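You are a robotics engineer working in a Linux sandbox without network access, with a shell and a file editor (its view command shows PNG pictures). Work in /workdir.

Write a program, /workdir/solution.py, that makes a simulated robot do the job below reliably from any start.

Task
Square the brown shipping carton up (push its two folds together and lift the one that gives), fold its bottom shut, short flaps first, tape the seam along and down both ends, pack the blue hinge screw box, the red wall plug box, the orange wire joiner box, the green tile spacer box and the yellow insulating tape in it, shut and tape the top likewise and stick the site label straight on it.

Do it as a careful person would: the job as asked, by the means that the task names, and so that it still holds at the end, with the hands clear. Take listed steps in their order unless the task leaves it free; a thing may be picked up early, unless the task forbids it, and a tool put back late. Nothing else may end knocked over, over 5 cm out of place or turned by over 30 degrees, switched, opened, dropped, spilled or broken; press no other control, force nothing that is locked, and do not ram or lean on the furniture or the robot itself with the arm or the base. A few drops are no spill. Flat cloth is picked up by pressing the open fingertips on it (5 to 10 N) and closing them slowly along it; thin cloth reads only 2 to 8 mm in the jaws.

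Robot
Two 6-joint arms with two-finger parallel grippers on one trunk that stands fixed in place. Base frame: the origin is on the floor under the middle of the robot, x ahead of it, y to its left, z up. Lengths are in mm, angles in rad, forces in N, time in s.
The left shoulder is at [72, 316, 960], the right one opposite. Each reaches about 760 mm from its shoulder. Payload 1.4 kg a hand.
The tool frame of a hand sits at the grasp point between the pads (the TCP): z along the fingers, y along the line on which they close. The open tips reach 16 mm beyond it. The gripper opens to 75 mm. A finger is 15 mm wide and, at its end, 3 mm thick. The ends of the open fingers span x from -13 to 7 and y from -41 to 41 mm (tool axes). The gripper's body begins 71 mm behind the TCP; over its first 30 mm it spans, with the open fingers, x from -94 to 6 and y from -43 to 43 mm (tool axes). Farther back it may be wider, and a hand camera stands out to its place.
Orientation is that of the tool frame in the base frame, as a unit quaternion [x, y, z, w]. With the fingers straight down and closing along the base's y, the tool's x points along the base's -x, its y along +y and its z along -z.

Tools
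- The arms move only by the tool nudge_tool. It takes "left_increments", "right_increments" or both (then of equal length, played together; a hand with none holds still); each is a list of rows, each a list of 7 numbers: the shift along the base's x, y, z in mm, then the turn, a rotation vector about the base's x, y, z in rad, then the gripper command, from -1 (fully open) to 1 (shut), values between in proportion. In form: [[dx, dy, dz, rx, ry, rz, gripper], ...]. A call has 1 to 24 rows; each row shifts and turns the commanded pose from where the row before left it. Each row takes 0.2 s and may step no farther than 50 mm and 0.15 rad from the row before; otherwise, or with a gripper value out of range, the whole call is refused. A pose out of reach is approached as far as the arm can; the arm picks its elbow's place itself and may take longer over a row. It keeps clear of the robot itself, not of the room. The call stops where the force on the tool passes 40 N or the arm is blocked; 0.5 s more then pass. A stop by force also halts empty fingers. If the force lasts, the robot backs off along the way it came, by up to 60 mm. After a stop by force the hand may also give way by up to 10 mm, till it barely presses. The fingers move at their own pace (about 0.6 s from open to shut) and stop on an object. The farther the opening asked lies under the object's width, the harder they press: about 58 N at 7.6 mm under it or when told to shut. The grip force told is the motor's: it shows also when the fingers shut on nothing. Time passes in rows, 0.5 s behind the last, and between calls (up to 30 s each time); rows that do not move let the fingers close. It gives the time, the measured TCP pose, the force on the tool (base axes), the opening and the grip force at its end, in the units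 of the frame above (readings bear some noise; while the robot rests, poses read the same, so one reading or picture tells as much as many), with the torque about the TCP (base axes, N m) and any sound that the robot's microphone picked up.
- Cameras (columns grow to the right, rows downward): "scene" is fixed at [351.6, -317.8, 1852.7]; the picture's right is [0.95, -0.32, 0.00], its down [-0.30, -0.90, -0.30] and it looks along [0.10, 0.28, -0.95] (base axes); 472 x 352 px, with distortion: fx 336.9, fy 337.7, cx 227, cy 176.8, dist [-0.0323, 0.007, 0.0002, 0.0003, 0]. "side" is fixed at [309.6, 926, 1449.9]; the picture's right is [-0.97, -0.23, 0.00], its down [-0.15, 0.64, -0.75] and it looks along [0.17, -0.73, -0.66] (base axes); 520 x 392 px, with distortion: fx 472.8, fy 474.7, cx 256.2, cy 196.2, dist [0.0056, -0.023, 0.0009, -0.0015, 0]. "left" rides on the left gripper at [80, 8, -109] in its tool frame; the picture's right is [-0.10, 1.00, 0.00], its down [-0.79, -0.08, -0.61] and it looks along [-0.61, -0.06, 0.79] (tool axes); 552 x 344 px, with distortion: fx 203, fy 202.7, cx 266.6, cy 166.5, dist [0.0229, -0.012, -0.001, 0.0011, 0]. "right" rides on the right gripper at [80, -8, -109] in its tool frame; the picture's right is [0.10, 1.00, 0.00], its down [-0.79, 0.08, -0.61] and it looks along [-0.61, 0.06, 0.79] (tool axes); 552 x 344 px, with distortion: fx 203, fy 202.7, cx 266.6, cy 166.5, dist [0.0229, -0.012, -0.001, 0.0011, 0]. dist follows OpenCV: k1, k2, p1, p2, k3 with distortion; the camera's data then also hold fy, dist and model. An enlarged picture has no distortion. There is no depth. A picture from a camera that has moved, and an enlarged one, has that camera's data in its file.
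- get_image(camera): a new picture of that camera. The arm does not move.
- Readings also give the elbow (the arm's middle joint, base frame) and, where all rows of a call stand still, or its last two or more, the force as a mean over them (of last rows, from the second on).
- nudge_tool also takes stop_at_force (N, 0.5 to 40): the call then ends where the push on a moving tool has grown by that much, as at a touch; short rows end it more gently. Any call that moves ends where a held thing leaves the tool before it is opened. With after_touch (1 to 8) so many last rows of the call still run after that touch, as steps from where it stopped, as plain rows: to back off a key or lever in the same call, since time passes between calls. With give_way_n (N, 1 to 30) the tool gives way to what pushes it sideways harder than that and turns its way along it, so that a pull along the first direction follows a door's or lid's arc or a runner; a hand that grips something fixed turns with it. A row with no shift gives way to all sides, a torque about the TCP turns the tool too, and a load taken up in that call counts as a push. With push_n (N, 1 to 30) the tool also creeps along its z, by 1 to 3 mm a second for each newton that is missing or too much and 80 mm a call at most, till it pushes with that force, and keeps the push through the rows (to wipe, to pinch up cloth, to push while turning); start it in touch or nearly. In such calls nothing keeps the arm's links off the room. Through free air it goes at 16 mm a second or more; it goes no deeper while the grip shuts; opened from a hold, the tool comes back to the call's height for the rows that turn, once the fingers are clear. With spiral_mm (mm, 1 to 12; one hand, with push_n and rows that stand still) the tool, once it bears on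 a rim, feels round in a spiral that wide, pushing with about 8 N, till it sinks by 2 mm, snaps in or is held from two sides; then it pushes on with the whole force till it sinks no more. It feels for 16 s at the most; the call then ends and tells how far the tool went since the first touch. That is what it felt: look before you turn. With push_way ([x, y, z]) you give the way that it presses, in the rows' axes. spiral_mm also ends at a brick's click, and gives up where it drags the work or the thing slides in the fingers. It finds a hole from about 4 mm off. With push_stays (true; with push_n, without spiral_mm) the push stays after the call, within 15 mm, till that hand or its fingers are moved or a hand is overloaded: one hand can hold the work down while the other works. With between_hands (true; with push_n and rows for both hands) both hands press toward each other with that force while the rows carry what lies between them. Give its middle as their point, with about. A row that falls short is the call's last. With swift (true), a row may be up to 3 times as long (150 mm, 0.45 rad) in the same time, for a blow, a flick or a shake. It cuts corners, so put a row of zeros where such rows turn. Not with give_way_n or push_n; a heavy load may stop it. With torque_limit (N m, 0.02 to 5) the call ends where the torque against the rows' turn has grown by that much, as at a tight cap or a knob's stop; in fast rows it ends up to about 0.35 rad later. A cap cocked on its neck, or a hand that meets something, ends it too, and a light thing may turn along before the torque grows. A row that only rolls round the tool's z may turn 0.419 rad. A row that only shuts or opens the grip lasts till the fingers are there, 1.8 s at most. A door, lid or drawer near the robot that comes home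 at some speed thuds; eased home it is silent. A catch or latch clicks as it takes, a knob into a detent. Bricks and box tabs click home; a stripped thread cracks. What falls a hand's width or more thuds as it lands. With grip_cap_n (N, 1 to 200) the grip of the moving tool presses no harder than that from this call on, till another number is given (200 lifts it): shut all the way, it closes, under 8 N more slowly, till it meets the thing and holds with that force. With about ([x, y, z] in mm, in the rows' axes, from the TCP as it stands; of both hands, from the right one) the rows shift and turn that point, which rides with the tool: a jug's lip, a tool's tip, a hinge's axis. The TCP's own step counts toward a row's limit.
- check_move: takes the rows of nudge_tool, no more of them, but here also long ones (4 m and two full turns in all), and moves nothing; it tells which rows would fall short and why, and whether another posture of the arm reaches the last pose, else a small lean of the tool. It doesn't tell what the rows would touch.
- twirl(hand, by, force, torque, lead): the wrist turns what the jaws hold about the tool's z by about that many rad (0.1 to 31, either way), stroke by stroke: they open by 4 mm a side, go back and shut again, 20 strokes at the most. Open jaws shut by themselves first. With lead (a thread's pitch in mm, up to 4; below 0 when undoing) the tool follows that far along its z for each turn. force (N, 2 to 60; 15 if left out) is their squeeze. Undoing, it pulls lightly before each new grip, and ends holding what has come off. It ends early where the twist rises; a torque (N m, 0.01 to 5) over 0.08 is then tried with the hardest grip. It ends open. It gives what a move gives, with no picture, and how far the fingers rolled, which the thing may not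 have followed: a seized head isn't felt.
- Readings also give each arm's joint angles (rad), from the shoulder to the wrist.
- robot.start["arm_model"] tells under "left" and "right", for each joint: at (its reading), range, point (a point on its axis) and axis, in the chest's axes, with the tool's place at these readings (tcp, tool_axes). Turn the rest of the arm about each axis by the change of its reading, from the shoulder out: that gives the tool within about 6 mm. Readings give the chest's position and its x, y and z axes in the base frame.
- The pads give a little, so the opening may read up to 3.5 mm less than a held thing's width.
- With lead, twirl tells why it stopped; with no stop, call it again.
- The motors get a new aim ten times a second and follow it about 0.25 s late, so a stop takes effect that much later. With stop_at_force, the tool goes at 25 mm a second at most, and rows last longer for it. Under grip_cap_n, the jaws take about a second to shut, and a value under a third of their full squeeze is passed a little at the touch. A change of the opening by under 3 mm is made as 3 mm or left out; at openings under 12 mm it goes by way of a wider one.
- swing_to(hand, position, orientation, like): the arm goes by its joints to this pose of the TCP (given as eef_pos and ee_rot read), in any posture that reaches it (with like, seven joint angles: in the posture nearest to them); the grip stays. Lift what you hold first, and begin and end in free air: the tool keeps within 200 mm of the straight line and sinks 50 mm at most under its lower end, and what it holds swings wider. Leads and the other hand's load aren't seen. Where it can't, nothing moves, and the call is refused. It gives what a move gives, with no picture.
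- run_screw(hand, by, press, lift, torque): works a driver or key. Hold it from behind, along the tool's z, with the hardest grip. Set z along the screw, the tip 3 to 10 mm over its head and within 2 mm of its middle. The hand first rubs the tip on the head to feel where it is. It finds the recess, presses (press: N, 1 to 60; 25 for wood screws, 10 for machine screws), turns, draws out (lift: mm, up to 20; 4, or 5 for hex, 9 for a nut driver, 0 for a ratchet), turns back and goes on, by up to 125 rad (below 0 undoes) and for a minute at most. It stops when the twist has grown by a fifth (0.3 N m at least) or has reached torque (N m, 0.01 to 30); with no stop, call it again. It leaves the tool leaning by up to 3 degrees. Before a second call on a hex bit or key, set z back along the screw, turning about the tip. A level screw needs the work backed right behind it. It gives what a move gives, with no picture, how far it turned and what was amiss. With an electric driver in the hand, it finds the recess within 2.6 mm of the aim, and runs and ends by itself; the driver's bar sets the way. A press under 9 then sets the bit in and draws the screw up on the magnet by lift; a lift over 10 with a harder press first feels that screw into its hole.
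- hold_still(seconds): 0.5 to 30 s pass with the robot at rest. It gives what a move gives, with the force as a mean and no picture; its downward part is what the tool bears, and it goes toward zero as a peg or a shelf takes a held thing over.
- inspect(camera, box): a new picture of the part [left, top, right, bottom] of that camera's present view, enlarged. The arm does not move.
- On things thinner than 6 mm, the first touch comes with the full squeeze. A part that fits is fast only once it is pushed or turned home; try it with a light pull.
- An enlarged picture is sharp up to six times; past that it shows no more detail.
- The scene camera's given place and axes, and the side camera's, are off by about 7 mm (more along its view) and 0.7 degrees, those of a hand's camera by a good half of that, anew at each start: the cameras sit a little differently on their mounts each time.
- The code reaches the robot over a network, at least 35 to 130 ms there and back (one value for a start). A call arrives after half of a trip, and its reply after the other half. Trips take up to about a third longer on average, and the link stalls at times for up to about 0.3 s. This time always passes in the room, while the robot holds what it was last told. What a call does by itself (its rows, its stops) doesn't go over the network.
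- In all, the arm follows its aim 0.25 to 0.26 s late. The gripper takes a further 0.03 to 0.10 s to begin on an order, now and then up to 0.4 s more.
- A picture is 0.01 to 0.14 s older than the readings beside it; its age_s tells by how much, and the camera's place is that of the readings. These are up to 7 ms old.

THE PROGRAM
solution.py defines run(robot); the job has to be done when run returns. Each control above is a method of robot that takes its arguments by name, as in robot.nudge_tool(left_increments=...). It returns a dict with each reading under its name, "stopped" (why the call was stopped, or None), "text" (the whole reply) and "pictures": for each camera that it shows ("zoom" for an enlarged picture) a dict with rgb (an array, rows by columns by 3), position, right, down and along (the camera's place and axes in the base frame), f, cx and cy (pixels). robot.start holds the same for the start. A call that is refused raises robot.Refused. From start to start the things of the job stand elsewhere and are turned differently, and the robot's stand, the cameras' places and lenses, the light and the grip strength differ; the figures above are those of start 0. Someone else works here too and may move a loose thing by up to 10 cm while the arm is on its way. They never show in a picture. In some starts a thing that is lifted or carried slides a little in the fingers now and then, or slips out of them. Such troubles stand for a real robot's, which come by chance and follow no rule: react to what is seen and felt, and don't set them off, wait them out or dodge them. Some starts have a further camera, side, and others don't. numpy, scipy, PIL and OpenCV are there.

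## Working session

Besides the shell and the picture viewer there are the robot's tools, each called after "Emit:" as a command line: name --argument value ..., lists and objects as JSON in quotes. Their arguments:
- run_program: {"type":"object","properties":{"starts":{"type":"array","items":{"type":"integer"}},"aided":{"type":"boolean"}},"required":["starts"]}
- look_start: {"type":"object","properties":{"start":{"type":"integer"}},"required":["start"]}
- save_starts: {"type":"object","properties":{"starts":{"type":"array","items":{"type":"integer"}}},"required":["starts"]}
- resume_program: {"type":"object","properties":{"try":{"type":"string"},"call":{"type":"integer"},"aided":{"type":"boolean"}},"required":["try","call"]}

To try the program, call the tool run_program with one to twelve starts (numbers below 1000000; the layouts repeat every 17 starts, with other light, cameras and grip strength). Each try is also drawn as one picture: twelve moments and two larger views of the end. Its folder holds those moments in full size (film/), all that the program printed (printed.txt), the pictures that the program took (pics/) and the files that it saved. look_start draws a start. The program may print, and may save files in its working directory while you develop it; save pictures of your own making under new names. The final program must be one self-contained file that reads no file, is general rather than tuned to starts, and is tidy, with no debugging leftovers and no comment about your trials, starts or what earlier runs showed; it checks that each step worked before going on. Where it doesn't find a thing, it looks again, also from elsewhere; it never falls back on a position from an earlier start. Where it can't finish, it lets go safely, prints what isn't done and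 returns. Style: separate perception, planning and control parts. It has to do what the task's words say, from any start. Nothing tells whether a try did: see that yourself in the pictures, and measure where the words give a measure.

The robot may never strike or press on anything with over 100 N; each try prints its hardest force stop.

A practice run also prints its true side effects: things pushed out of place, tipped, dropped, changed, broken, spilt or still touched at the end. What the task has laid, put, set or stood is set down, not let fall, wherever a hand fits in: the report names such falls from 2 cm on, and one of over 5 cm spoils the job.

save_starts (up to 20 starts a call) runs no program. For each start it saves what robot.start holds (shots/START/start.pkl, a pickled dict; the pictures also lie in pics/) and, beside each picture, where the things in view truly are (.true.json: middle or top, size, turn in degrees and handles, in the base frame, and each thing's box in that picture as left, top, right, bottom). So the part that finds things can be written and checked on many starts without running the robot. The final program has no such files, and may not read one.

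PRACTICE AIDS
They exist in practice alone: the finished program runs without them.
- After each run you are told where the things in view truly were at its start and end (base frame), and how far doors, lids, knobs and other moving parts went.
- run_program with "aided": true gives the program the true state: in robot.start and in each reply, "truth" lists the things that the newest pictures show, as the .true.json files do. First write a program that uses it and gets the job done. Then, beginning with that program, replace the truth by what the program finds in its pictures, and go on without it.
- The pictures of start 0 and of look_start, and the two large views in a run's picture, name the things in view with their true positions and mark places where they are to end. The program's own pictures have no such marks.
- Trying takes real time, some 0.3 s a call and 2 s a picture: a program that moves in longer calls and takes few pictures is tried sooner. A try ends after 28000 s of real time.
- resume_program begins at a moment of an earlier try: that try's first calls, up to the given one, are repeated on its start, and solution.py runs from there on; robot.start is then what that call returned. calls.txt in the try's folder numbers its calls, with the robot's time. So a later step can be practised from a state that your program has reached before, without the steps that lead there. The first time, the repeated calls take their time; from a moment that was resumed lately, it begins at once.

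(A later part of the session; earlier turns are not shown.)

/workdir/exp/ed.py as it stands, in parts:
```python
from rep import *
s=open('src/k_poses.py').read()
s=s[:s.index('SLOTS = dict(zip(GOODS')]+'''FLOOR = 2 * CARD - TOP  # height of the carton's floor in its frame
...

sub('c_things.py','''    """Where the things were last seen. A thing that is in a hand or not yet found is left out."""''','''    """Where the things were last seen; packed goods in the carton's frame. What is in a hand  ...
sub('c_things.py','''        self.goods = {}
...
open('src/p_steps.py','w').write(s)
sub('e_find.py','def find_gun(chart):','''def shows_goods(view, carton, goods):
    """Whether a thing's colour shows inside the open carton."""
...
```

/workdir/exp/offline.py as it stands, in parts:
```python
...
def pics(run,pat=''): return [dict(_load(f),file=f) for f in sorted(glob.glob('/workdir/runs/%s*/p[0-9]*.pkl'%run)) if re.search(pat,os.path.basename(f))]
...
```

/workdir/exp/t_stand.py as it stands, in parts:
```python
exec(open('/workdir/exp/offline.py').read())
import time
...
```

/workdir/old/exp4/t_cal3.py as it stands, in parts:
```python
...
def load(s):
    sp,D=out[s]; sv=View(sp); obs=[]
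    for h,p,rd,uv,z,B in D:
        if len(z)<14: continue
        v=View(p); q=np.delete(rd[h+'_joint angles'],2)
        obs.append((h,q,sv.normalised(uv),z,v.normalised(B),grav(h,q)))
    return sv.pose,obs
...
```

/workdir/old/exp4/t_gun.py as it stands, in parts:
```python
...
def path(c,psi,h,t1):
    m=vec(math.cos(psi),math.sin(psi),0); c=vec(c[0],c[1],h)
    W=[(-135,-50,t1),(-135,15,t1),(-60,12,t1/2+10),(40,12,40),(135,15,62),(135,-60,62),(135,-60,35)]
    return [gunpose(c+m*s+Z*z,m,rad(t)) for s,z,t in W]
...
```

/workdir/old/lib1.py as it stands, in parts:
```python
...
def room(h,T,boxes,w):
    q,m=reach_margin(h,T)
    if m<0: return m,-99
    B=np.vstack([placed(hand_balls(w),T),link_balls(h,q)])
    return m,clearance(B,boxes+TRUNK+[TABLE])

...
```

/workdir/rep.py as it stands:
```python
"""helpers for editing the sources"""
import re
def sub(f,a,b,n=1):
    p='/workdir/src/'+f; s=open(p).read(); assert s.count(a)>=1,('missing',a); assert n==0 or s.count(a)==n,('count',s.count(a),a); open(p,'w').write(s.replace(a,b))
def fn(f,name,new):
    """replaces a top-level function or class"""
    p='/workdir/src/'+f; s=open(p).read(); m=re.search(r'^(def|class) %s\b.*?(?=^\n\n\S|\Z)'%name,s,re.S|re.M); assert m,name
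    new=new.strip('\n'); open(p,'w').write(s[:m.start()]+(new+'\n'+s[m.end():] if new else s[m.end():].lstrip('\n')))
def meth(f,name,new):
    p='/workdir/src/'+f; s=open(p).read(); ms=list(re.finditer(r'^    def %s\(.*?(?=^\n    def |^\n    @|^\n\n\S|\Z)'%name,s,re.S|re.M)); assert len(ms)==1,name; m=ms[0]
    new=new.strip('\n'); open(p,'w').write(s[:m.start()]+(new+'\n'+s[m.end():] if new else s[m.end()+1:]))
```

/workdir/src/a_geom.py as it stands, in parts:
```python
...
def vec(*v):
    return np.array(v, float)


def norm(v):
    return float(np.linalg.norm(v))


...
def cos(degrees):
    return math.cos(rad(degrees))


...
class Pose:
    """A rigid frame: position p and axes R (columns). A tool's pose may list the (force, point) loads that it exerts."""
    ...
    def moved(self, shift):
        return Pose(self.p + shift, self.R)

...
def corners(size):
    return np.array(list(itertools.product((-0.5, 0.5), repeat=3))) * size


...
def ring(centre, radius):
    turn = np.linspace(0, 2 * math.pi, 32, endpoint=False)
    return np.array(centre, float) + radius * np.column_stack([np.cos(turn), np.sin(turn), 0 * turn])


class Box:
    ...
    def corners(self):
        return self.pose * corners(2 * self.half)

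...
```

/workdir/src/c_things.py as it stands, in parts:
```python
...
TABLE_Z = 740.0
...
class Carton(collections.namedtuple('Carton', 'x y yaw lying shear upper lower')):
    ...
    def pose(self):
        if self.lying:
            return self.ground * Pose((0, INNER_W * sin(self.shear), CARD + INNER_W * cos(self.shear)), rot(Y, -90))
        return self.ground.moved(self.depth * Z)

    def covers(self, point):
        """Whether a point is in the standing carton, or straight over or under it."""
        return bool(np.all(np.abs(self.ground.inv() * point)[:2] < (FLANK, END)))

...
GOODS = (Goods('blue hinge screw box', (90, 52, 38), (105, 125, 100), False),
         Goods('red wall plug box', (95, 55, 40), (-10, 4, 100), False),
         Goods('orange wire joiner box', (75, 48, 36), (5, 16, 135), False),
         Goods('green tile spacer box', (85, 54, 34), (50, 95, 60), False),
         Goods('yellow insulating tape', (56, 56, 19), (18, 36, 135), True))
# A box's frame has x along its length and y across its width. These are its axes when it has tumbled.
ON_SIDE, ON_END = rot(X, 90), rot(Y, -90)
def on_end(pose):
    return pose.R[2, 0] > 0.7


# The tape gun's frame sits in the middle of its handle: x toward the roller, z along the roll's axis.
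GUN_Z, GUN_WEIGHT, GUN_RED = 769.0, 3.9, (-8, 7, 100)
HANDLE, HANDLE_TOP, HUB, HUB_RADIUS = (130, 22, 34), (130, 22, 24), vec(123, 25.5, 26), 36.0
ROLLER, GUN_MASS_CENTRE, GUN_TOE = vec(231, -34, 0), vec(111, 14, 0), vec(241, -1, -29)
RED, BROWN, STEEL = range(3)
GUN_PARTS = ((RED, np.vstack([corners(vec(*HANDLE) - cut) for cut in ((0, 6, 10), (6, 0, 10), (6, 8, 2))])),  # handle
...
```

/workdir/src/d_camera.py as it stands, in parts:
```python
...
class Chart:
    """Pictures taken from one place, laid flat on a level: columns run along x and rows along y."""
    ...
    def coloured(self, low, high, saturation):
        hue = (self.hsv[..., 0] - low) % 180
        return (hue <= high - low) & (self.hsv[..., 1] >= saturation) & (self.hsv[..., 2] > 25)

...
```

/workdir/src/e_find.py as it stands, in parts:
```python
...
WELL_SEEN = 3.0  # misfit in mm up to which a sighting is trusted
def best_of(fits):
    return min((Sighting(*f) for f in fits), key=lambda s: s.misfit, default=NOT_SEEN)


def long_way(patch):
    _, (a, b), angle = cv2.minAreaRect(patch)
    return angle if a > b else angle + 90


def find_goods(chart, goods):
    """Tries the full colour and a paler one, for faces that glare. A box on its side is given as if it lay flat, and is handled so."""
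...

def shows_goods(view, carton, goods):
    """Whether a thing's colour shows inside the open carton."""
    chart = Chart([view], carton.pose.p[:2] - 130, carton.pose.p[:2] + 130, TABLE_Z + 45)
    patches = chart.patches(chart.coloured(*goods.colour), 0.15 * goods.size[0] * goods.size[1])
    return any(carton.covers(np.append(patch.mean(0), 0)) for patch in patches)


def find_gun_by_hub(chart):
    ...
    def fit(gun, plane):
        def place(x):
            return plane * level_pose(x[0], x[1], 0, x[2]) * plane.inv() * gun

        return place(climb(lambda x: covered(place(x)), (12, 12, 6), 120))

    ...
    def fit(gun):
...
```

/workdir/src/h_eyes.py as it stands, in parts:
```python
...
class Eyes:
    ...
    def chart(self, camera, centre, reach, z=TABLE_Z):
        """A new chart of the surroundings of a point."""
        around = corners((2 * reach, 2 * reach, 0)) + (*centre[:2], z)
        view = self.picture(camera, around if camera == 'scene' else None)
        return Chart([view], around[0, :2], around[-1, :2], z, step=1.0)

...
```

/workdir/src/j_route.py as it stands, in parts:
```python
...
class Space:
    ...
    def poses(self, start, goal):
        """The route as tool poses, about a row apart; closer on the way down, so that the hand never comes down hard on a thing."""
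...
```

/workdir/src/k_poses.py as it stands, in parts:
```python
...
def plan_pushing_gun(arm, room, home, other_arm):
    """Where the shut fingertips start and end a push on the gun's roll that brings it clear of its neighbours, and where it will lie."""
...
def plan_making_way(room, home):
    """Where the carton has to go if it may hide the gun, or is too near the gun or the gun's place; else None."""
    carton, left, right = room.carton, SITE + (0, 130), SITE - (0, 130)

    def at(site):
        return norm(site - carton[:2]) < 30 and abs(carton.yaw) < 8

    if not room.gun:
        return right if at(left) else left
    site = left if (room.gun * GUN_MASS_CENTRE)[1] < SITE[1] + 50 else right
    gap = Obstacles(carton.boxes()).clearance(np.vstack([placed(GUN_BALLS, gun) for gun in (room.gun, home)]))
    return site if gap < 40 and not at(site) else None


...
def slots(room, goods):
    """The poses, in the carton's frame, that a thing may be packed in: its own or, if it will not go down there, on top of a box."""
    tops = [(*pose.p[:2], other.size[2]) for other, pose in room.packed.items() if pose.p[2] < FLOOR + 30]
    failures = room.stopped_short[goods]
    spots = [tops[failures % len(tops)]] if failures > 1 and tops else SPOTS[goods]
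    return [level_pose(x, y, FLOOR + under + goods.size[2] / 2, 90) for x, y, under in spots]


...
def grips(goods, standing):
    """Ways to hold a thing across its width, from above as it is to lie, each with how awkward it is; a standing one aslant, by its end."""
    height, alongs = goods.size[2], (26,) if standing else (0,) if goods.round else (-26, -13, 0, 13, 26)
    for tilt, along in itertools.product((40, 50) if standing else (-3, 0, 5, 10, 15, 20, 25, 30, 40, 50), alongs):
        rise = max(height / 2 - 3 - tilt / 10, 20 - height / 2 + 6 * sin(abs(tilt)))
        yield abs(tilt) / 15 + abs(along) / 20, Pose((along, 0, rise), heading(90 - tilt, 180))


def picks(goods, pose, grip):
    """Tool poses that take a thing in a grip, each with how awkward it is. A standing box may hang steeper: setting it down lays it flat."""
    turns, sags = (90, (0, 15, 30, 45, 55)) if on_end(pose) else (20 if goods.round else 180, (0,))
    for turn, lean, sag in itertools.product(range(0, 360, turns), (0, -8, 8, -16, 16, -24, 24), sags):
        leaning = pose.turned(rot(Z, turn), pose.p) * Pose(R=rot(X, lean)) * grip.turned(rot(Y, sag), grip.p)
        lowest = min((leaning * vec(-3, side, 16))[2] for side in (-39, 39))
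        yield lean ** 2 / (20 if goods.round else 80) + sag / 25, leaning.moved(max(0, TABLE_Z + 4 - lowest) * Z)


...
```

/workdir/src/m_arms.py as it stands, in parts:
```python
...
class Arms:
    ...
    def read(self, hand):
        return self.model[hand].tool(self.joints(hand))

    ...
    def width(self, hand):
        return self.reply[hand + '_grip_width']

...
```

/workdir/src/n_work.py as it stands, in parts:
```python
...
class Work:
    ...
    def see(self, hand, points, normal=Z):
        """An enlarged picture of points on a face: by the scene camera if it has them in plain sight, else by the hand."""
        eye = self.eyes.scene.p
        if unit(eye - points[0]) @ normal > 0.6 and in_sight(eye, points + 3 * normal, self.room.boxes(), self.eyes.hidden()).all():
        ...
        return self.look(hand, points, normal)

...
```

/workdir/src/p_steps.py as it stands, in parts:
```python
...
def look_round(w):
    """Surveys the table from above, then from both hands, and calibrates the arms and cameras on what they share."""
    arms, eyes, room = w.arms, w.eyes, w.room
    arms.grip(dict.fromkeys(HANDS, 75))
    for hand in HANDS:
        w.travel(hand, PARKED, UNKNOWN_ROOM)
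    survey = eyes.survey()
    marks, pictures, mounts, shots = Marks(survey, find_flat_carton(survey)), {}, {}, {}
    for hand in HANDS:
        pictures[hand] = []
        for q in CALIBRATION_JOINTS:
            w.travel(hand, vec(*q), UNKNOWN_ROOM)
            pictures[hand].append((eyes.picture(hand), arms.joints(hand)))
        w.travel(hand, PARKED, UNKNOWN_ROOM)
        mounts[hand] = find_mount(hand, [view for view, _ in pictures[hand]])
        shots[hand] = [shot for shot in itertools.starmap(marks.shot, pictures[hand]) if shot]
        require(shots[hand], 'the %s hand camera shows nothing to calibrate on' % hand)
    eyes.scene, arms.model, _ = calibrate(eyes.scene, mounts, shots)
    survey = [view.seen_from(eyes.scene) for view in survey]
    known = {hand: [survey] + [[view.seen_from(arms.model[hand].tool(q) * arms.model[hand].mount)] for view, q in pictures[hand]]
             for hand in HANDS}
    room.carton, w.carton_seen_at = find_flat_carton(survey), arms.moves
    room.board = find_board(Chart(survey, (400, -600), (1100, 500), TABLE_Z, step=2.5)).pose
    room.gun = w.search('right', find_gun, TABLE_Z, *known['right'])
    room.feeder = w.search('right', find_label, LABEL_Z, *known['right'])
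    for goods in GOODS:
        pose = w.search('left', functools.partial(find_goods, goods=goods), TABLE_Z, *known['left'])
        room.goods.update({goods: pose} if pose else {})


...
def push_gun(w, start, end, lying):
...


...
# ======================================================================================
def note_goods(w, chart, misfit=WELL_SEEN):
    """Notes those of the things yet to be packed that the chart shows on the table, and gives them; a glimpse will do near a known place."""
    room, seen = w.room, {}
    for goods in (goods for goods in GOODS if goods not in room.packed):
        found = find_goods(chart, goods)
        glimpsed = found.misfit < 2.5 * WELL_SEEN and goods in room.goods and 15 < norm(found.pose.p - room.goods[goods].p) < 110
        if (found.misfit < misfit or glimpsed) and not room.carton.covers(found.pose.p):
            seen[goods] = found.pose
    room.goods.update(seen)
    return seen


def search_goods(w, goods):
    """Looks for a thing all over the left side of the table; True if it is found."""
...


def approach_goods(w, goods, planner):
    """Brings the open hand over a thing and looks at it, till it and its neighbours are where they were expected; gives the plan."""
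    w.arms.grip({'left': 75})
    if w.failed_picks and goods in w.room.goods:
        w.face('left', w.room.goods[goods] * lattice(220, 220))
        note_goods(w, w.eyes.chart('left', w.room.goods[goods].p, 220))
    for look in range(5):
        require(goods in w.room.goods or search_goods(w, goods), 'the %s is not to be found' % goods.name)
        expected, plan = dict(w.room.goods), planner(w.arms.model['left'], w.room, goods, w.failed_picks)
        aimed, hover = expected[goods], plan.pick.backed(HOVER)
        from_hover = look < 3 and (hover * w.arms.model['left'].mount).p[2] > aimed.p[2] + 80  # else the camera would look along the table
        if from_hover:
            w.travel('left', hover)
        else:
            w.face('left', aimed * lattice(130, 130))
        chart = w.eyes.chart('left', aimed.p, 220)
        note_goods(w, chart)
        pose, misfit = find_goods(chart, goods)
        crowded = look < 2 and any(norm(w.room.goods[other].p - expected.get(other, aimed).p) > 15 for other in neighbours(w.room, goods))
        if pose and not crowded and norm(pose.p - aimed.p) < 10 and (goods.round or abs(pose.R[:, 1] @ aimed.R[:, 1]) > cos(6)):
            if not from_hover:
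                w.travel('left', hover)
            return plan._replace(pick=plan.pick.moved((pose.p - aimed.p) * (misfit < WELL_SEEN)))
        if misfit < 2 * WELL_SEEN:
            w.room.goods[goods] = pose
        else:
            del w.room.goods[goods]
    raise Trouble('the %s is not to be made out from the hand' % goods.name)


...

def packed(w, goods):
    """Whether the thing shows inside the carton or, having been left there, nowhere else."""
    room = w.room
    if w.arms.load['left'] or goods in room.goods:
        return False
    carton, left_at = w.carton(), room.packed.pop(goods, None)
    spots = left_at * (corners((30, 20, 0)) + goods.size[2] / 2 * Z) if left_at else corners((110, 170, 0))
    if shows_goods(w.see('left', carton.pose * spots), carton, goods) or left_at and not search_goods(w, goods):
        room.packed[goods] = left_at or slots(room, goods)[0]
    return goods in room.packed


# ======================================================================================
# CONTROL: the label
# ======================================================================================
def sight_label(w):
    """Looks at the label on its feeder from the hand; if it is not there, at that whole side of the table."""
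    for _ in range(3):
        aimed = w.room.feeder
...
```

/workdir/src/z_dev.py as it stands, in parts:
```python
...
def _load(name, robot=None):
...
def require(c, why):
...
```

View /workdir/v/a.png

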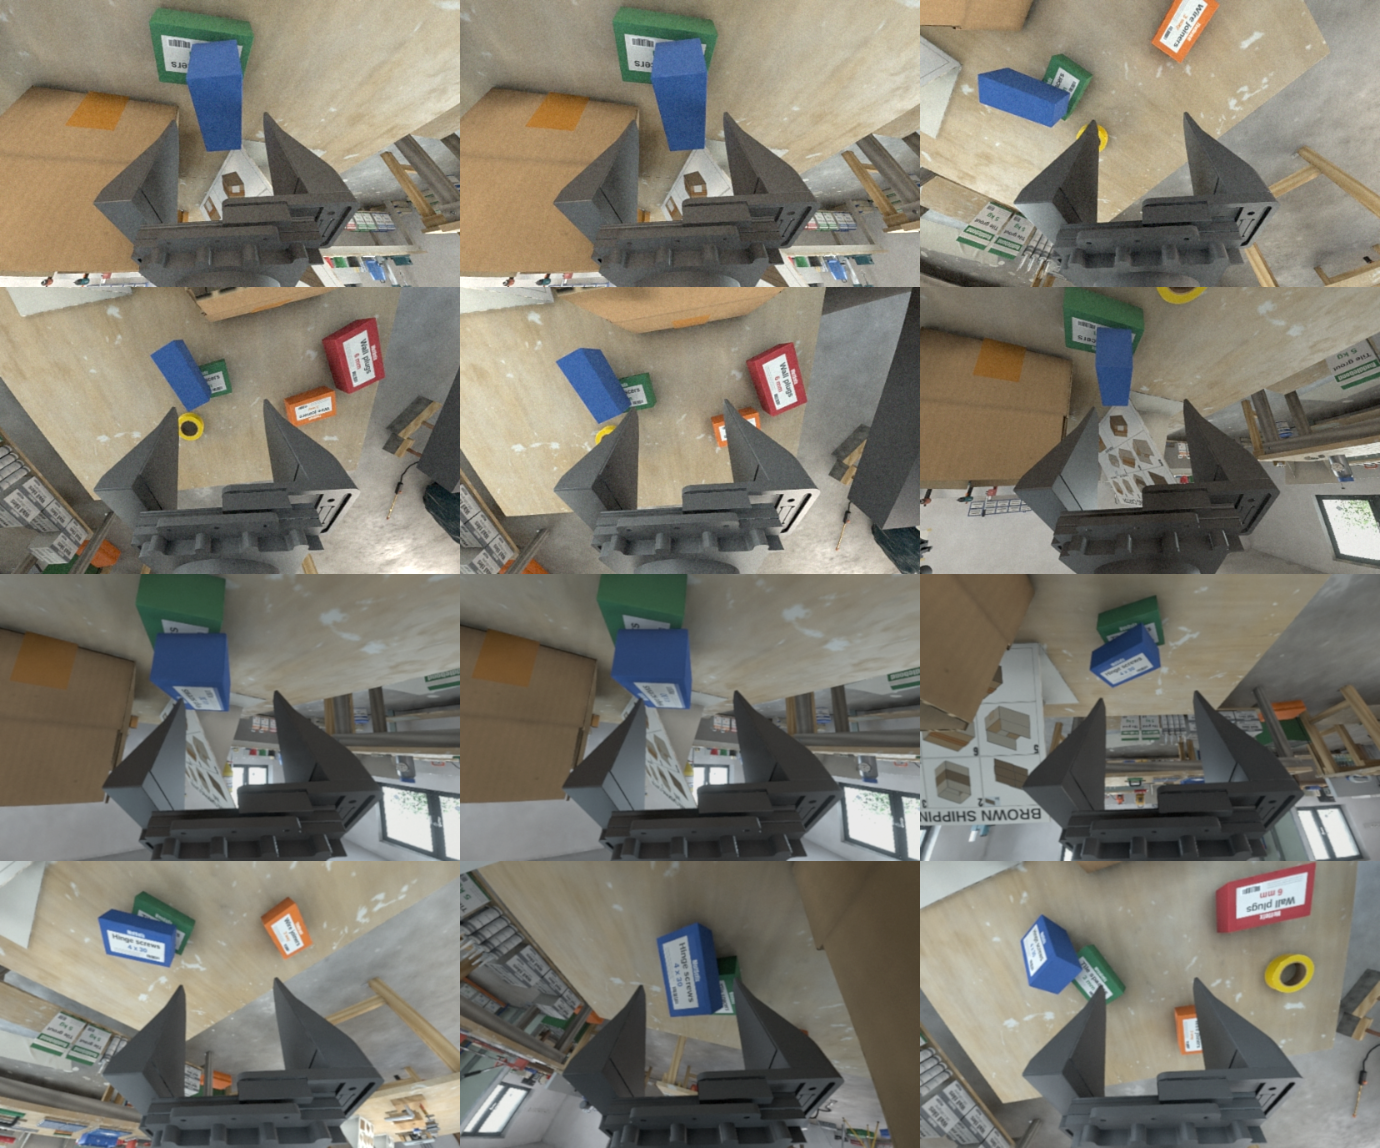

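```bash
cd /workdir && export OMP_NUM_THREADS=1 && cat > /tmp/t4.py <<'E'
exec(open('exp/offline.py').read())
def fg(chart, goods):
    (length, width, height), (low, high, saturation) = goods.size, goods.colour
    shape = np.vstack([ring((0, 0, s * height / 2), length / 2) for s in (-1, 1)]) if goods.round else corners(goods.size)
    patches = [p for share in (1, 0.75) for p in chart.patches(chart.coloured(low, high, share * saturation), 0.3 * length * width)[:5]]
    def resting(axes,under):
        points, turns = shape @ axes.T, vec(0) if goods.round else vec(0, -35, 35, 90)
        plane = Pose((TABLE_Z + under+ points[:, 2].max()) * Z)
        return best_of(chart.fit([(points, p)], plane, long_way(p) + turns) for p in patches if cv2.contourArea(p) < 7 * length * width)
    return {(n,u):resting(a,u) for n,a in (('F',np.eye(3)),('S',ON_SIDE),('E',ON_END)) for u in ((0,18,36) if n!='E' else (0,))}
for run,pat in (('108_start138',r'p07(49|61|85|97)|p08(49|52)'),('108_start146',r'p05(75|87)|p06(11|14|53|77)')):
    for p in pics(run,pat):
        v=p['view']; room=p['room']; g=GOODS[0]
        aim=room.goods.get(g)
        ch=Chart([v],aim.p[:2]-220,aim.p[:2]+220,TABLE_Z)
        r=fg(ch,g); b=min(r,key=lambda k:r[k].misfit)
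        print(os.path.basename(p['file'])[:5],' '.join('%s%d:%.1f'%(*k,s.misfit) for k,s in r.items()),b,r[b].pose.p if r[b].pose else None,round(r[b].pose.yaw) if r[b].pose else None)
E
python3 /tmp/t4.py; awk '/^== /{on=($2==18)} on' runs/108_start139/log.txt | grep -v "^#.*\(recover\|wait\|sweep\)" | grep -v "SEEN\|^#.*carton:4" | awk '/INJECTED/{on=1} on' | cut -c1-150 | head -40
```

```text
p0749 F0:23.2 F18:15.4 F36:8.0 S0:17.0 S18:6.2 S36:4.1 E0:6.6 ('S', 36) [563.  185.4 802. ] 106
p0761 F0:23.2 F18:14.8 F36:8.6 S0:17.3 S18:6.2 S36:3.3 E0:10.0 ('S', 36) [563.7 185.3 802. ] 107
p0785 F0:7.6 F18:4.2 F36:4.0 S0:5.8 S18:0.8 S36:2.1 E0:13.8 ('S', 18) [574.3 174.1 784. ] 108
p0797 F0:4.0 F18:3.6 F36:6.0 S0:3.7 S18:1.0 S36:1.6 E0:18.1 ('S', 18) [568.8 180.5 784. ] 108
p0849 F0:4.5 F18:2.8 F36:3.8 S0:4.8 S18:0.9 S36:1.7 E0:19.5 ('S', 18) [574.3 181.3 784. ] 108
p0852 F0:27.6 F18:18.9 F36:9.8 S0:18.6 S18:6.5 S36:4.5 E0:2.7 ('E', 0) [567.7 169.9 785. ] -167
p0575 F0:22.8 F18:14.1 F36:99.5 S0:9.0 S18:51.5 S36:272.8 E0:89.0 ('S', 0) [595.4 198.1 766. ] -180
p0587 F0:23.6 F18:13.0 F36:88.1 S0:14.0 S18:34.7 S36:216.6 E0:67.7 ('F', 18) [592.3 214.3 777. ] 179
p0611 F0:6.9 F18:0.9 F36:4.6 S0:4.2 S18:2.8 S36:11.2 E0:16.8 ('F', 18) [601.6 219.4 777. ] 122
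p0614 F0:3.6 F18:0.9 F36:3.6 S0:4.0 S18:2.2 S36:5.4 E0:11.8 ('F', 18) [595.4 221.1 777. ] 122
p0653 F0:31.7 F18:23.4 F36:10.3 S0:26.7 S18:9.9 S36:11.5 E0:10.9 ('S', 18) [600.4 208.1 784. ] 91
p0677 F0:6.7 F18:10.3 F36:15.5 S0:8.8 S18:11.6 S36:17.2 E0:11.4 ('F', 0) [604.9 203.2 759. ] 65
   INJECTED DROP at (662 273 864)
#973 set_down:8 L(661 184 926) e(170 237 -117) F(1 0 0) w0.0
   GOODS dropped yel (633 282 768) yaw 90.0 tilt 90 fresh
   !! step failed: injected drop
#987 packed:7 L(434 5 870) e(1 -2 2) F(3 -1 1) w0.0
== 18 packing the yellow insulating tape (resume at 987, t=1180)
#993 approach_goods:2 L(293 513 1065) e(2 -4 -3) F(1 1 1) w74.9
#1006 approach_goods:12 L(628 310 812) e(-2 -1 1) F(-0 0 -0) w74.9
#1018 approach_goods:12 L(629 314 812) e(0 4 1) F(4 1 0) w74.9
#1030 approach_goods:12 L(625 309 811) e(-3 -0 0) F(-2 -1 1) w74.9
#1042 approach_goods:14 L(520 227 949) e(-3 -1 -2) F(-5 1 -2) w74.9
#1045 approach_goods:14 L(594 358 867) e(-3 -3 0) F(-6 0 -2) w74.9
   !! step failed: the yellow insulating tape is not to be made out from the hand
== 18 packing the yellow insulating tape (resume at 1056, t=1241)
#1059 approach_goods:12 L(635 280 814) e(-1 -1 3) F(-0 -1 -1) w74.9
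#1073 approach_goods:12 L(626 311 813) e(-1 2 2) F(-1 0 0) w74.9
#1085 approach_goods:12 L(625 308 811) e(-2 -1 1) F(2 1 0) w74.9
#1097 approach_goods:14 L(549 270 944) e(-3 -1 -1) F(-3 0 -2) w74.9
#1100 approach_goods:14 L(459 332 836) e(0 -3 -3) F(3 0 -0) w74.9
   !! step failed: the yellow insulating tape is not to be made out from the hand
== 18 packing the yellow insulating tape (resume at 1111, t=1294)
#1114 approach_goods:12 L(646 305 807) e(-2 3 0) F(2 1 0) w74.9
#1128 approach_goods:12 L(624 304 810) e(-1 -0 -1) F(-5 0 0) w74.9
#1140 approach_goods:12 L(623 307 810) e(-3 0 -1) F(-4 0 -1) w74.9
#1152 approach_goods:14 L(532 302 916) e(-3 2 1) F(-5 -0 -1) w74.9
#1155 approach_goods:14 L(601 238 875) e(-1 -1 1) F(3 -0 1) w74.9
   !! step failed: the yellow insulating tape is not to be made out from the hand
== 18 packing the yellow insulating tape (resume at 1166, t=1346)
#1169 approach_goods:12 L(633 289 810) e(-3 2 -1) F(-3 0 -0) w74.9
#1183 approach_goods:12 L(623 303 813) e(-2 2 3) F(-2 -0 0) w74.9
#1195 approach_goods:12 L(625 312 809) e(-3 2 -2) F(-4 -1 -0) w74.9
#1207 approach_goods:14 L(489 358 890) e(-4 -0 1) F(-2 0 -1) w74.9
#1210 approach_goods:14 L(558 309 892) e(-1 1 0) F(4 1 1) w74.9
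   !! step failed: the yellow insulating tape is not to be made out from the hand
== 18 packing the yellow insulating tape (resume at 1221, t=1398)
#1224 approach_goods:12 L(632 294 812) e(-2 1 1) F(3 1 0) w74.9
#1238 approach_goods:12 L(624 308 811) e(-3 -2 0) F(-4 -0 0) w74.9
#1250 approach_goods:12 L(623 305 813) e(-2 -0 2) F(0 1 1) w74.9
#1262 approach_goods:14 L(473 310 911) e(-11 27 7) F(-0 0 0) w74.9
#1264 approach_goods:14 L(480 284 904) e(-4 1 1) F(-4 0 -1) w74.9
```

```bash
cd /workdir && sed -n 343,465p src/p_steps.py; cat exp/s2.py exp/s1.py | head -70
```

```text
def survey_gun(w):
    """Seeks a gun that may lie anyhow and on anything: from above if the scene camera has it in sight, and from several sides."""
    room, eyes, charts = w.room, w.eyes, []
    room.gun = room.gun_zone = None
    rough = w.search('right', find_gun, TABLE_Z, area=GUN_AREA)
    if not rough:
        return
    middle = rough * (90 * X)
    floor = (room.carton.pose * (TOP * Z))[2] if room.carton.covers(middle) else TABLE_Z
    zone = level_pose(*middle[:2], floor + 85, rough.yaw)
    points = zone * np.vstack([lattice(280, 70) + z * Z for z in (-30, 20)])
    if in_sight(eyes.scene.p, points, room.boxes(), eyes.hidden()).mean() > 0.7:
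        charts.append(eyes.chart('scene', middle, 230, zone.p[2] - 35))
    room.gun_zone = Box(zone, (330, 160, 170))
    for side in (zone.R[:, 1], -zone.R[:, 1], -X, 0 * X):
        with contextlib.suppress(Trouble):
            if len(charts) < 3:
                w.face('right', points, unit(Z + 0.6 * side))
                charts.append(eyes.chart('right', middle, 330, zone.p[2] - 35))
    gun, misfit = find_leaning_gun(charts) if len(charts) > 1 else NOT_SEEN
    if misfit < 2 * WELL_SEEN:
        flat = level_pose(*gun.p[:2], GUN_Z, gun.yaw)
        room.gun, room.gun_zone = flat if norm(flat.p - gun.p) < 12 and flat.angle_to(gun) < 12 else gun, None


def sight_gun(w):
    """Looks at the gun from over its handle; if it does not lie on its plate where it should, from all round. None if it is not made out."""
    w.arms.grip({'right': 75})
    for surveys in range(3):
        aimed = w.room.gun
        hover = aimed and gun_grip(aimed).moved(120 * Z)
        if aimed and aimed.R[2, 2] > 0.999 and abs(aimed.yaw) < 30 and w.space('right').ease(hover, 20) > 15:
            w.travel('right', hover)
            gun, misfit = find_gun(w.eyes.chart('right', aimed * (60 * X), 260))
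            if misfit < 2 * WELL_SEEN and norm(gun.p - aimed.p) < 20 and gun.angle_to(aimed) < 10:
                w.room.gun = gun
                return gun
        elif surveys:
            return aimed
        survey_gun(w)
    return w.room.gun


def grip_handle(w, grip, opening, force):
    arms, way = w.arms, grip.R[:, 2]
    arms.grip({'right': opening})
    arms.go('right', grip.backed(38), step=20)
    arms.settle('right', grip.backed(38))
    arms.shift('right', 38 * way, step=10)
    require((grip.p - arms.read('right').p) @ way < 10, "the fingers do not get down round the tape gun's handle")
    arms.settle('right', grip, 2.0)
    arms.grip({'right': 0}, cap=force, rows=4)
    require(abs(arms.width('right') - across_handle(w.room.gun)) < 6.5, "the tape gun's handle is not between the fingers")


def carry_gun(w, grip, opening, held, release, lying):
    """Carries the gun in a firm grip, lets the table bear it, and draws the fingers off its handle."""
    arms, across = w.arms, across_handle(w.room.gun)
    arms.grip({'right': opening})
    w.travel('right', grip.backed(45))
    w.failed_holds.append(held.inv())
    grip_handle(w, grip, opening, 200)
    w.failed_holds.clear()
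    lain, _ = w.room.gun, note_gun_held(w, held)
    try:
        arms.go('right', grip.moved(45 * Z), step=12)
        w.travel('right', release.moved(45 * Z))
    except Trouble:
        require(arms.width('right') > 10, 'the tape gun slid out of the fingers')
        release, lying = grip, lain
    arms.go('right', [release.moved(45 * Z), release], step=10)
    arms.load['right'], w.room.gun = None, lying
    arms.go('right', release, loose=True)
    arms.grip({'right': across + 14}, rows=3)
    arms.go('right', [release.backed(45), release.backed(45).moved(40 * Z)], step=15, loose=True)


def push_gun(w, start, end, lying):
    w.arms.grip({'right': 0})
    w.travel('right', start.backed(45))
    w.room.gun = lying
    w.arms.go('right', [start, end, end.moved(12 * unit(start.p - end.p)), end.backed(45)], step=12)


def move_gun(w):
    """Brings the gun nearer to lying in its place: one on the wrong side is rolled a quarter turn, one hidden or hemmed in is got clear."""
    w.carton()
    scene = w.arms.model['right'], w.room, w.gun_home, w.arms.balls('left')
    plan, site = w.room.gun and plan_carrying_gun(*scene, w.failed_holds), plan_making_way(w.room, w.gun_home)
    if plan:
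        carry_gun(w, *plan)
    elif site is not None:
        put_on_site(w, site)
    else:
        push_gun(w, *plan_pushing_gun(*scene))


def gun_ready(w):
    """Whether the gun lies on its plate, in its place, with room for the fingers beside its handle."""
    gun = sight_gun(w)
    if not gun:
        return False
    w.gun_home = w.gun_home or gun_place(w.room, gun)
    return norm(gun * HUB - w.gun_home * HUB) < 50 and gun.angle_to(w.gun_home) < 15 and room_beside_handle(w.room, gun, 32) > 3


TIDYING_GUN = Step('laying the tape gun in its place', move_gun, gun_ready, tries=16)


def take_gun(w):
    """Takes the gun lightly by the end of its handle and lifts it till it hangs; then grips it hard."""
    w.carry_out(PLACING)
    w.carry_out(TIDYING_GUN)
    require(norm(SITE - w.room.carton[:2]) < 40, 'the carton is off its place')
    gun = w.room.gun
    grip_handle(w, gun_grip(gun), opening_for_gun(w.room, gun), HOISTING_SQUEEZE)
    w.room.gun = None
    w.arms.go('right', hoisting_gun(gun), step=14, turn=5)
    w.arms.grip({'right': 0}, cap=200, rows=3)
    note_gun_held(w, GUN_HELD)
    w.arms.shift('right', 40 * Z)


def _within(*names):
    f = sys._getframe()
    while f:
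        if f.f_code.co_name in names: return True
        f = f.f_back
    return False
def _goods_truth(tag, g):
    SPY.snap(tag, 'scene', at=vec(480, 200, 760), size=900); t = SPY.truth[g.name]
    log('   GOODS', tag, g.name[:3], fmt(t['centre']), 'yaw', t['yaw'], 'tilt', t['tilt'], 'fresh' if t['n'] >= SPY.n - 1 else 'old')
_play2 = Arms.play; _DROPS = {}
def _drop(self, aims, loose=False, **k):
    w = SPY.w; load = self.load['left']
    if 'left' in aims and load and load.goods and _DROPS.get(load.goods.name, 0) is not None and DROP:
        g = load.goods; rng = np.random.default_rng(int(abs(w.room.feeder.p[0]) * 1000) + GOODS.index(g))
        _DROPS[g.name] = _DROPS.get(g.name, 0) + len(aims['left'][:24]); over = _DROPS[g.name] - rng.integers(4, 38)
        if over > 0:
            _DROPS[g.name] = None; n = max(1, len(aims['left'][:24]) - over)
            _play2(self, {h: p[:n] for h, p in aims.items()}, loose, **k); at = self.read('left').p; self.opening['left'] = self.width('left') + 5
            try: _play2(self, {h: (p[n:n + 3] or p[-1:]) for h, p in aims.items()}, True)
            finally: log('   INJECTED DROP at', fmt(at)); self.grip({'left': 0}, rows=4); _goods_truth('dropped', g); self.goal.update({h: self.read(h) for h in HANDS})
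            raise Trouble('injected drop')
    return _play2(self, aims, loose, **k)
Arms.play = _drop
_co = Work.carry_out
def _carry_on(self, step):
    try: _co(self, step)
    except GivenUp as e:
        if not step.name.startswith('packing'): raise
        log('GAVE UP (going on)', step.name, e); print('gave up', step.name, e); let_go(self)
    if step.name.startswith('packing'):
        self.stand_back(); _goods_truth('finally', next(g for g in GOODS if g.name in step.name))
Work.carry_out = _carry_on
_pos = put_on_site
def put_on_site(w, site=SITE):
    log('   MAKE WAY', fmt(site)); _pos(w, site)
def _goods_truth(tag, g):
    SPY.snap(tag, 'scene', at=vec(480, 300, 760), size=800); t = SPY.truth[g.name]
    log('   GOODS', tag, g.name[:3], fmt(t['centre']), 'yaw', t['yaw'], 'tilt', t['tilt'], 'fresh' if t['n'] >= SPY.n - 1 else 'old')
_grips = grips
def stand_it(w, g, rng):
    global grips
    others = Obstacles(w.room.boxes(without=(g,))); places = []
    while len(places) < 24:
        p = level_pose(rng.uniform(380, 580), rng.uniform(200, 430), TABLE_Z + g.size[0] / 2, rng.uniform(0, 360)) * Pose(R=ON_END)
        if others.clearance(placed(goods_balls(g), p)) > 25: places.append(p)
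    grips = lambda goods, standing: [(0, Pose((26, 0, 8), heading(90 - t, 180))) for t in (35, 42, 50)]
    try: plan = approach_goods(w, g, lambda arm, room, goods, failed: plan_taking(arm, room, goods, places, failed))
    finally: grips = _grips
    if plan.ease < -2: log('   cannot stand', g.name); return False
    pick_up(w, g, plan)
    opened = Space(w.arms.model['left'], hand_balls(g.size[1] + SPARE), w.room.boxes())
    pose = max((p * plan.grip for p in places), key=lambda p: opened.ease(p, 12))
    w.travel('left', pose.moved(50 * Z)); w.arms.go_on('left', [pose.moved(-1 * Z)], step=10); w.arms.load['left'] = None
    w.arms.grip({'left': 72}, rows=3); w.arms.go('left', pose.backed(60), step=15, loose=True)
    w.room.goods[g] = pose * plan.grip.inv(); w.stand_back(); del w.room.goods[g]; _goods_truth('stood', g); return True
def after_step(w, i):
    if i: return
    rng = np.random.default_rng(int(abs(w.room.feeder.p[0]) * 1000))
    for g in GOODS[:4]:
        try:
            if not stand_it(w, g, rng): continue
        except Trouble as e:
            log('   standing failed', e); w.recover(); let_go(w); continue
        for attempt in range(3):
            try:
                if w.arms.load['left']: set_down(w, g, clearing(w.room, g))
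                else:
                    def planner(arm, room, goods, failed):
                        p = room.goods[goods]; log('   SEEN', g.name[:3], fmt(p.p), 'on end' if on_end(p) else 'flat'); plan = plan_moving_aside(arm, room, goods, failed)
                        log('   PLAN ease %.1f' % plan.ease, 'hang %.0f' % (p.inv() * plan.pick).angle_to(plan.grip), 'pitch %.0f' % deg(math.asin(-plan.pick.R[2, 2]))); return plan
```

```bash
cd /workdir && cp -r src bak/src_108 && cat > /tmp/e1.py <<'E'
from rep import *
fn('e_find.py','find_goods','''def find_goods(chart, goods, others=()):
    """A thing however it rests on the table, or on one of the others. A box on its side is given as if it lay flat, and is handled so."""
    (length, width, height), (low, high, saturation) = goods.size, goods.colour
    shape = np.vstack([ring((0, 0, s * height / 2), length / 2) for s in (-1, 1)]) if goods.round else corners(goods.size)
    patches = [p for glare in (1, 0.75) for p in chart.patches(chart.coloured(low, high, glare * saturation), 0.3 * length * width)[:5]]

    def resting(axes, under=0):
        points, turns = shape @ axes.T, vec(0) if goods.round and axes[2, 2] > 0.9 else vec(0, -35, 35, 90)
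        plane, most = Pose((TABLE_Z + under + points[:, 2].max()) * Z), (4.5 + under / 14) * length * width
        return best_of(chart.fit([(points, p)], plane, long_way(p) + turns) for p in patches if cv2.contourArea(p) < most)

    def lying(under):
        flat = resting(np.eye(3), under)
        if goods.round or flat.misfit < 1 or not flat.pose:
            return flat
        side = resting(ON_SIDE, under)
        return best_of([flat, (side.pose.moved((height - width) / 2 * Z), 1.3 * side.misfit)])

    found = lying(0)
    if found.misfit < 1 or not found.pose:
        return found
    end, piled = resting(ON_END), [lying(under) for under in (18, 32) if others]
    return best_of([found, (end.pose * Pose(R=ON_END), 1.3 * end.misfit)] +
                   [(pose, 1.15 * misfit) for pose, misfit in piled if min(norm((other.p - pose.p)[:2]) for other in others) < 65])
''')
fn('e_find.py','shows_goods','''def shows_goods(view, carton, goods):
    """Whether a thing's colour shows inside the open carton; card in deep shade, which looks orange, does not count."""
    chart = Chart([view], carton.pose.p[:2] - 130, carton.pose.p[:2] + 130, TABLE_Z + 45)
    lit, face = chart.hsv[..., 2] > 0.42 * np.percentile(chart.hsv[..., 2], 95), goods.size[0] * goods.size[1]
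    patches = chart.patches(chart.coloured(*goods.colour) & lit, 0.15 * face)
    return any(carton.covers(np.append(patch.mean(0), 0)) and cv2.contourArea(patch) < 3 * face for patch in patches)
''')
sub('c_things.py',"# A box's frame has x along its length and y across its width. These are its axes when it has tumbled.","# A thing's frame has x along its length and y across its width. These are its axes when it has tumbled.")
sub('k_poses.py','''    height, alongs = goods.size[2], (26,) if standing else (0,) if goods.round else (-26, -13, 0, 13, 26)''','''    height, alongs = goods.size[2], (0,) if goods.round else (26,) if standing else (-26, -13, 0, 13, 26)''')
sub('k_poses.py','''each with how awkward it is. A standing box may hang steeper: setting it down lays it flat."""
    turns, sags = (90, (0, 15, 30, 45, 55)) if on_end(pose) else (20 if goods.round else 180, (0,))
''','''each with how awkward it is. A standing one may hang steeper: setting it down lays it flat."""
    turns, sags = (180 if goods.round else 90, (0, 15, 30, 45, 55)) if on_end(pose) else (20 if goods.round else 180, (0,))
''')
sub('k_poses.py','''        return right if at(left) else left
''','''        return right if at(left) else None if at(right) else left
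''')
sub('p_steps.py','''    else:
        push_gun(w, *plan_pushing_gun(*scene))''','''    else:
        require(w.room.gun, 'the tape gun is not to be found')
        push_gun(w, *plan_pushing_gun(*scene))''')
sub('p_steps.py','''def note_goods(w, chart, misfit=WELL_SEEN):''','''def sight_goods(w, chart, goods):
    """A thing on a chart; after a try that failed, it may have fallen on one of the others."""
    return find_goods(chart, goods, [pose for other, pose in w.room.goods.items() if other != goods and w.attempt])


def note_goods(w, chart, misfit=WELL_SEEN):''')
sub('p_steps.py','''        found = find_goods(chart, goods)
        glimpsed''','''        found = sight_goods(w, chart, goods)
        glimpsed''')
sub('p_steps.py','''        pose, misfit = find_goods(chart, goods)
''','''        pose, misfit = sight_goods(w, chart, goods)
''')
sub('p_steps.py','''(goods.round or abs(pose.R[:, 1] @ aimed.R[:, 1]) > cos(6)):''','''lined_up(goods, pose, aimed):''')
sub('c_things.py','''    return pose.R[2, 0] > 0.7
''','''    return pose.R[2, 0] > 0.7


def lined_up(goods, a, b):
    """Whether the fingers would meet a thing alike in two poses."""
    axis, tolerance = (2, 15) if goods.round else (1, 6)
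    return abs(a.R[:, axis] @ b.R[:, axis]) > cos(tolerance)
''')
fn('p_steps.py','packed','''def packed(w, goods):
    """Whether a thing that was left in the carton shows there or nowhere else; one that slipped has to meet both tests."""
    room = w.room
    if w.arms.load['left'] or goods in room.goods:
        return False
    carton, left_at = w.carton(), room.packed.pop(goods, None)

    def shows_at(spots):
        return shows_goods(w.see('left', carton.pose * spots), carton, goods)

    if left_at:
        inside = shows_at(left_at * (corners((30, 20, 0)) + goods.size[2] / 2 * Z)) or not search_goods(w, goods)
    else:
        inside = not search_goods(w, goods) and any(shows_at(corners((50, 150, 0)) + x * X) for x in (35, -35))
    if inside:
        room.packed[goods] = left_at or slots(room, goods)[0]
    return inside
''')
E
python3 /tmp/e1.py && export OMP_NUM_THREADS=1 && cat > /tmp/t5.py <<'E'
exec(open('exp/offline.py').read())
import time
for run,pat,gi in (('108_start138',r'p07(49|61|85|97)|p08(49|52)',0),('108_start146',r'p05(75|87)|p06(11|14|53|77)',0),('108_start139',r'p1[01]\d\d_approach_goods_left',4)):
    for p in pics(run,pat)[:12]:
        v=p['view']; room=p['room']; g=GOODS[gi]
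        aim=room.goods.get(g)
        if not aim: continue
        ch=Chart([v],aim.p[:2]-220,aim.p[:2]+220,TABLE_Z); t=time.time()
        pose,mis=find_goods(ch,g,[q for o,q in room.goods.items() if o!=g])
        print(os.path.basename(p['file'])[:5],None if not pose else (pose.p,pose.R[:,2] if gi else round(pose.yaw),bool(on_end(pose))),round(mis,1),'eye',v.pose.p,'%.1fs'%(time.time()-t))
E
python3 /tmp/t5.py
```

```text
p0749 (array([564.9, 179.2, 791. ]), 108, False) 1.5 eye [539.6 286.1 926.7] 0.4s
p0761 (array([565. , 179.5, 791. ]), 108, False) 1.3 eye [536.9 284.6 926.7] 0.4s
p0785 (array([574.3, 174.1, 777. ]), 108, False) 1.2 eye [ 400.3  252.9 1034.3] 0.4s
p0797 (array([564.8, 177.6, 791. ]), 107, False) 1.3 eye [ 494.5  135.6 1061.1] 0.3s
p0849 (array([566.1, 179.6, 791. ]), 108, False) 1.2 eye [ 437.   153.3 1044.3] 0.4s
p0852 (array([565.6, 175. , 791. ]), 107, False) 1.9 eye [509.5 360.2 940.2] 0.4s
p0575 None inf eye [535.5 369.8 851. ] 0.0s
p0587 None inf eye [536.9 368.3 853.6] 0.0s
p0611 (array([601.6, 219.4, 777. ]), 122, False) 1.0 eye [399.6 233.1 978.4] 0.4s
p0614 (array([595.4, 221.1, 777. ]), 122, False) 1.0 eye [ 426.4  219.5 1033.6] 0.3s
p0653 (array([597.4, 206.7, 791. ]), 93, False) 10.4 eye [566.2  59.1 916.8] 0.5s
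p0677 (array([604.9, 203.2, 759. ]), 65, False) 6.7 eye [ 459.1  207.5 1014.9] 0.4s
p1007 (array([639.5, 274.1, 768. ]), array([ 1., -0.,  0.]), True) 2.6 eye [522.1 394.5 878.3] 0.1s
p1019 (array([638.3, 276.5, 768. ]), array([ 1., -0.,  0.]), True) 2.7 eye [520.1 396.1 877.6] 0.1s
p1031 (array([638.7, 276.2, 768. ]), array([ 1., -0.,  0.]), True) 2.2 eye [515.8 389.1 878.1] 0.1s
p1043 (array([640.6, 276.9, 768. ]), array([1., 0., 0.]), True) 0.7 eye [ 409.5  204.1 1049.3] 0.1s
p1046 (array([639.3, 278.4, 768. ]), array([ 1., -0.,  0.]), True) 0.5 eye [470.1 339.7 951.7] 0.1s
p1060 (array([641.7, 275.3, 768. ]), array([1., 0., 0.]), True) 0.9 eye [514.5 342.3 880.4] 0.1s
p1074 (array([640.6, 275.8, 768. ]), array([ 1., -0.,  0.]), True) 2.1 eye [514.3 388.  879.1] 0.1s
p1086 (array([639.6, 274.9, 768. ]), array([ 1., -0.,  0.]), True) 2.3 eye [515.  386.8 878.1] 0.1s
p1098 (array([639.5, 277.5, 768. ]), array([ 1., -0.,  0.]), True) 0.4 eye [ 431.6  285.2 1038. ] 0.1s
p1101 (array([644. , 278.4, 768. ]), array([-1., -0.,  0.]), True) 0.7 eye [423.9 260.6 964. ] 0.1s
p1115 (array([641.4, 271.9, 768. ]), array([ 1., -0.,  0.]), True) 5.2 eye [542.8 406.8 849. ] 0.1s
p1129 (array([639.5, 276.1, 768. ]), array([1., 0., 0.]), True) 1.3 eye [499.4 357.6 876.4] 0.1s
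```

```bash
cd /workdir && export OMP_NUM_THREADS=1 && cat > /tmp/t6.py <<'E'
exec(open('exp/offline.py').read())
import glob
C=collections.Counter()
runs=sorted(set(os.path.basename(d) for d in glob.glob('runs/10[0-5]_start*')+glob.glob('runs/09[5-6]*_start*')))
for run in runs[int(sys.argv[1])::2]:
    for f in sorted(glob.glob('runs/%s/p[0-9]*_approach_goods_left.pkl'%run)):
        p=_load(f); v=p['view']; room=p['room']
        todo=[g for g in GOODS if g not in room.packed]
        if not todo or todo[0] not in room.goods: continue
        aim=room.goods[todo[0]]
        ch=Chart([v],aim.p[:2]-220,aim.p[:2]+220,TABLE_Z)
        for g in {todo[0],GOODS[4]}:
            if g not in room.goods: continue
            for piled in ((0,1) if g==todo[0] else (0,)):
                pose,mis=find_goods(ch,g,[q for o,q in room.goods.items() if o!=g and piled])
                cur='cur' if g==todo[0] else 'other'
                C[g.name[:3],cur,piled,'n']+=1
                if pose and mis<7.5 and pose.p[2]>TABLE_Z+g.size[2]/2+3:
                    C[g.name[:3],cur,piled,'odd']+=1; print(run,os.path.basename(f)[:5],g.name[:3],cur,piled,pose.p,bool(on_end(pose)),round(mis,1),'known',room.goods[g].p)
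print(sorted(C.items()))
E
python3 /tmp/t6.py 0 > /tmp/o0 & python3 /tmp/t6.py 1 > /tmp/o1; wait; cut -c1-900 /tmp/o0 /tmp/o1 | tail -50
```

```text
[(('blu', 'cur', 0, 'n'), 16), (('blu', 'cur', 1, 'n'), 16), (('gre', 'cur', 0, 'n'), 25), (('gre', 'cur', 1, 'n'), 25), (('ora', 'cur', 0, 'n'), 21), (('ora', 'cur', 1, 'n'), 21), (('red', 'cur', 0, 'n'), 21), (('red', 'cur', 1, 'n'), 21), (('yel', 'cur', 0, 'n'), 15), (('yel', 'cur', 1, 'n'), 15), (('yel', 'other', 0, 'n'), 83)]
[(('blu', 'cur', 0, 'n'), 19), (('blu', 'cur', 1, 'n'), 19), (('gre', 'cur', 0, 'n'), 19), (('gre', 'cur', 1, 'n'), 19), (('ora', 'cur', 0, 'n'), 21), (('ora', 'cur', 1, 'n'), 21), (('red', 'cur', 0, 'n'), 23), (('red', 'cur', 1, 'n'), 23), (('yel', 'cur', 0, 'n'), 15), (('yel', 'cur', 1, 'n'), 15), (('yel', 'other', 0, 'n'), 82)]
```

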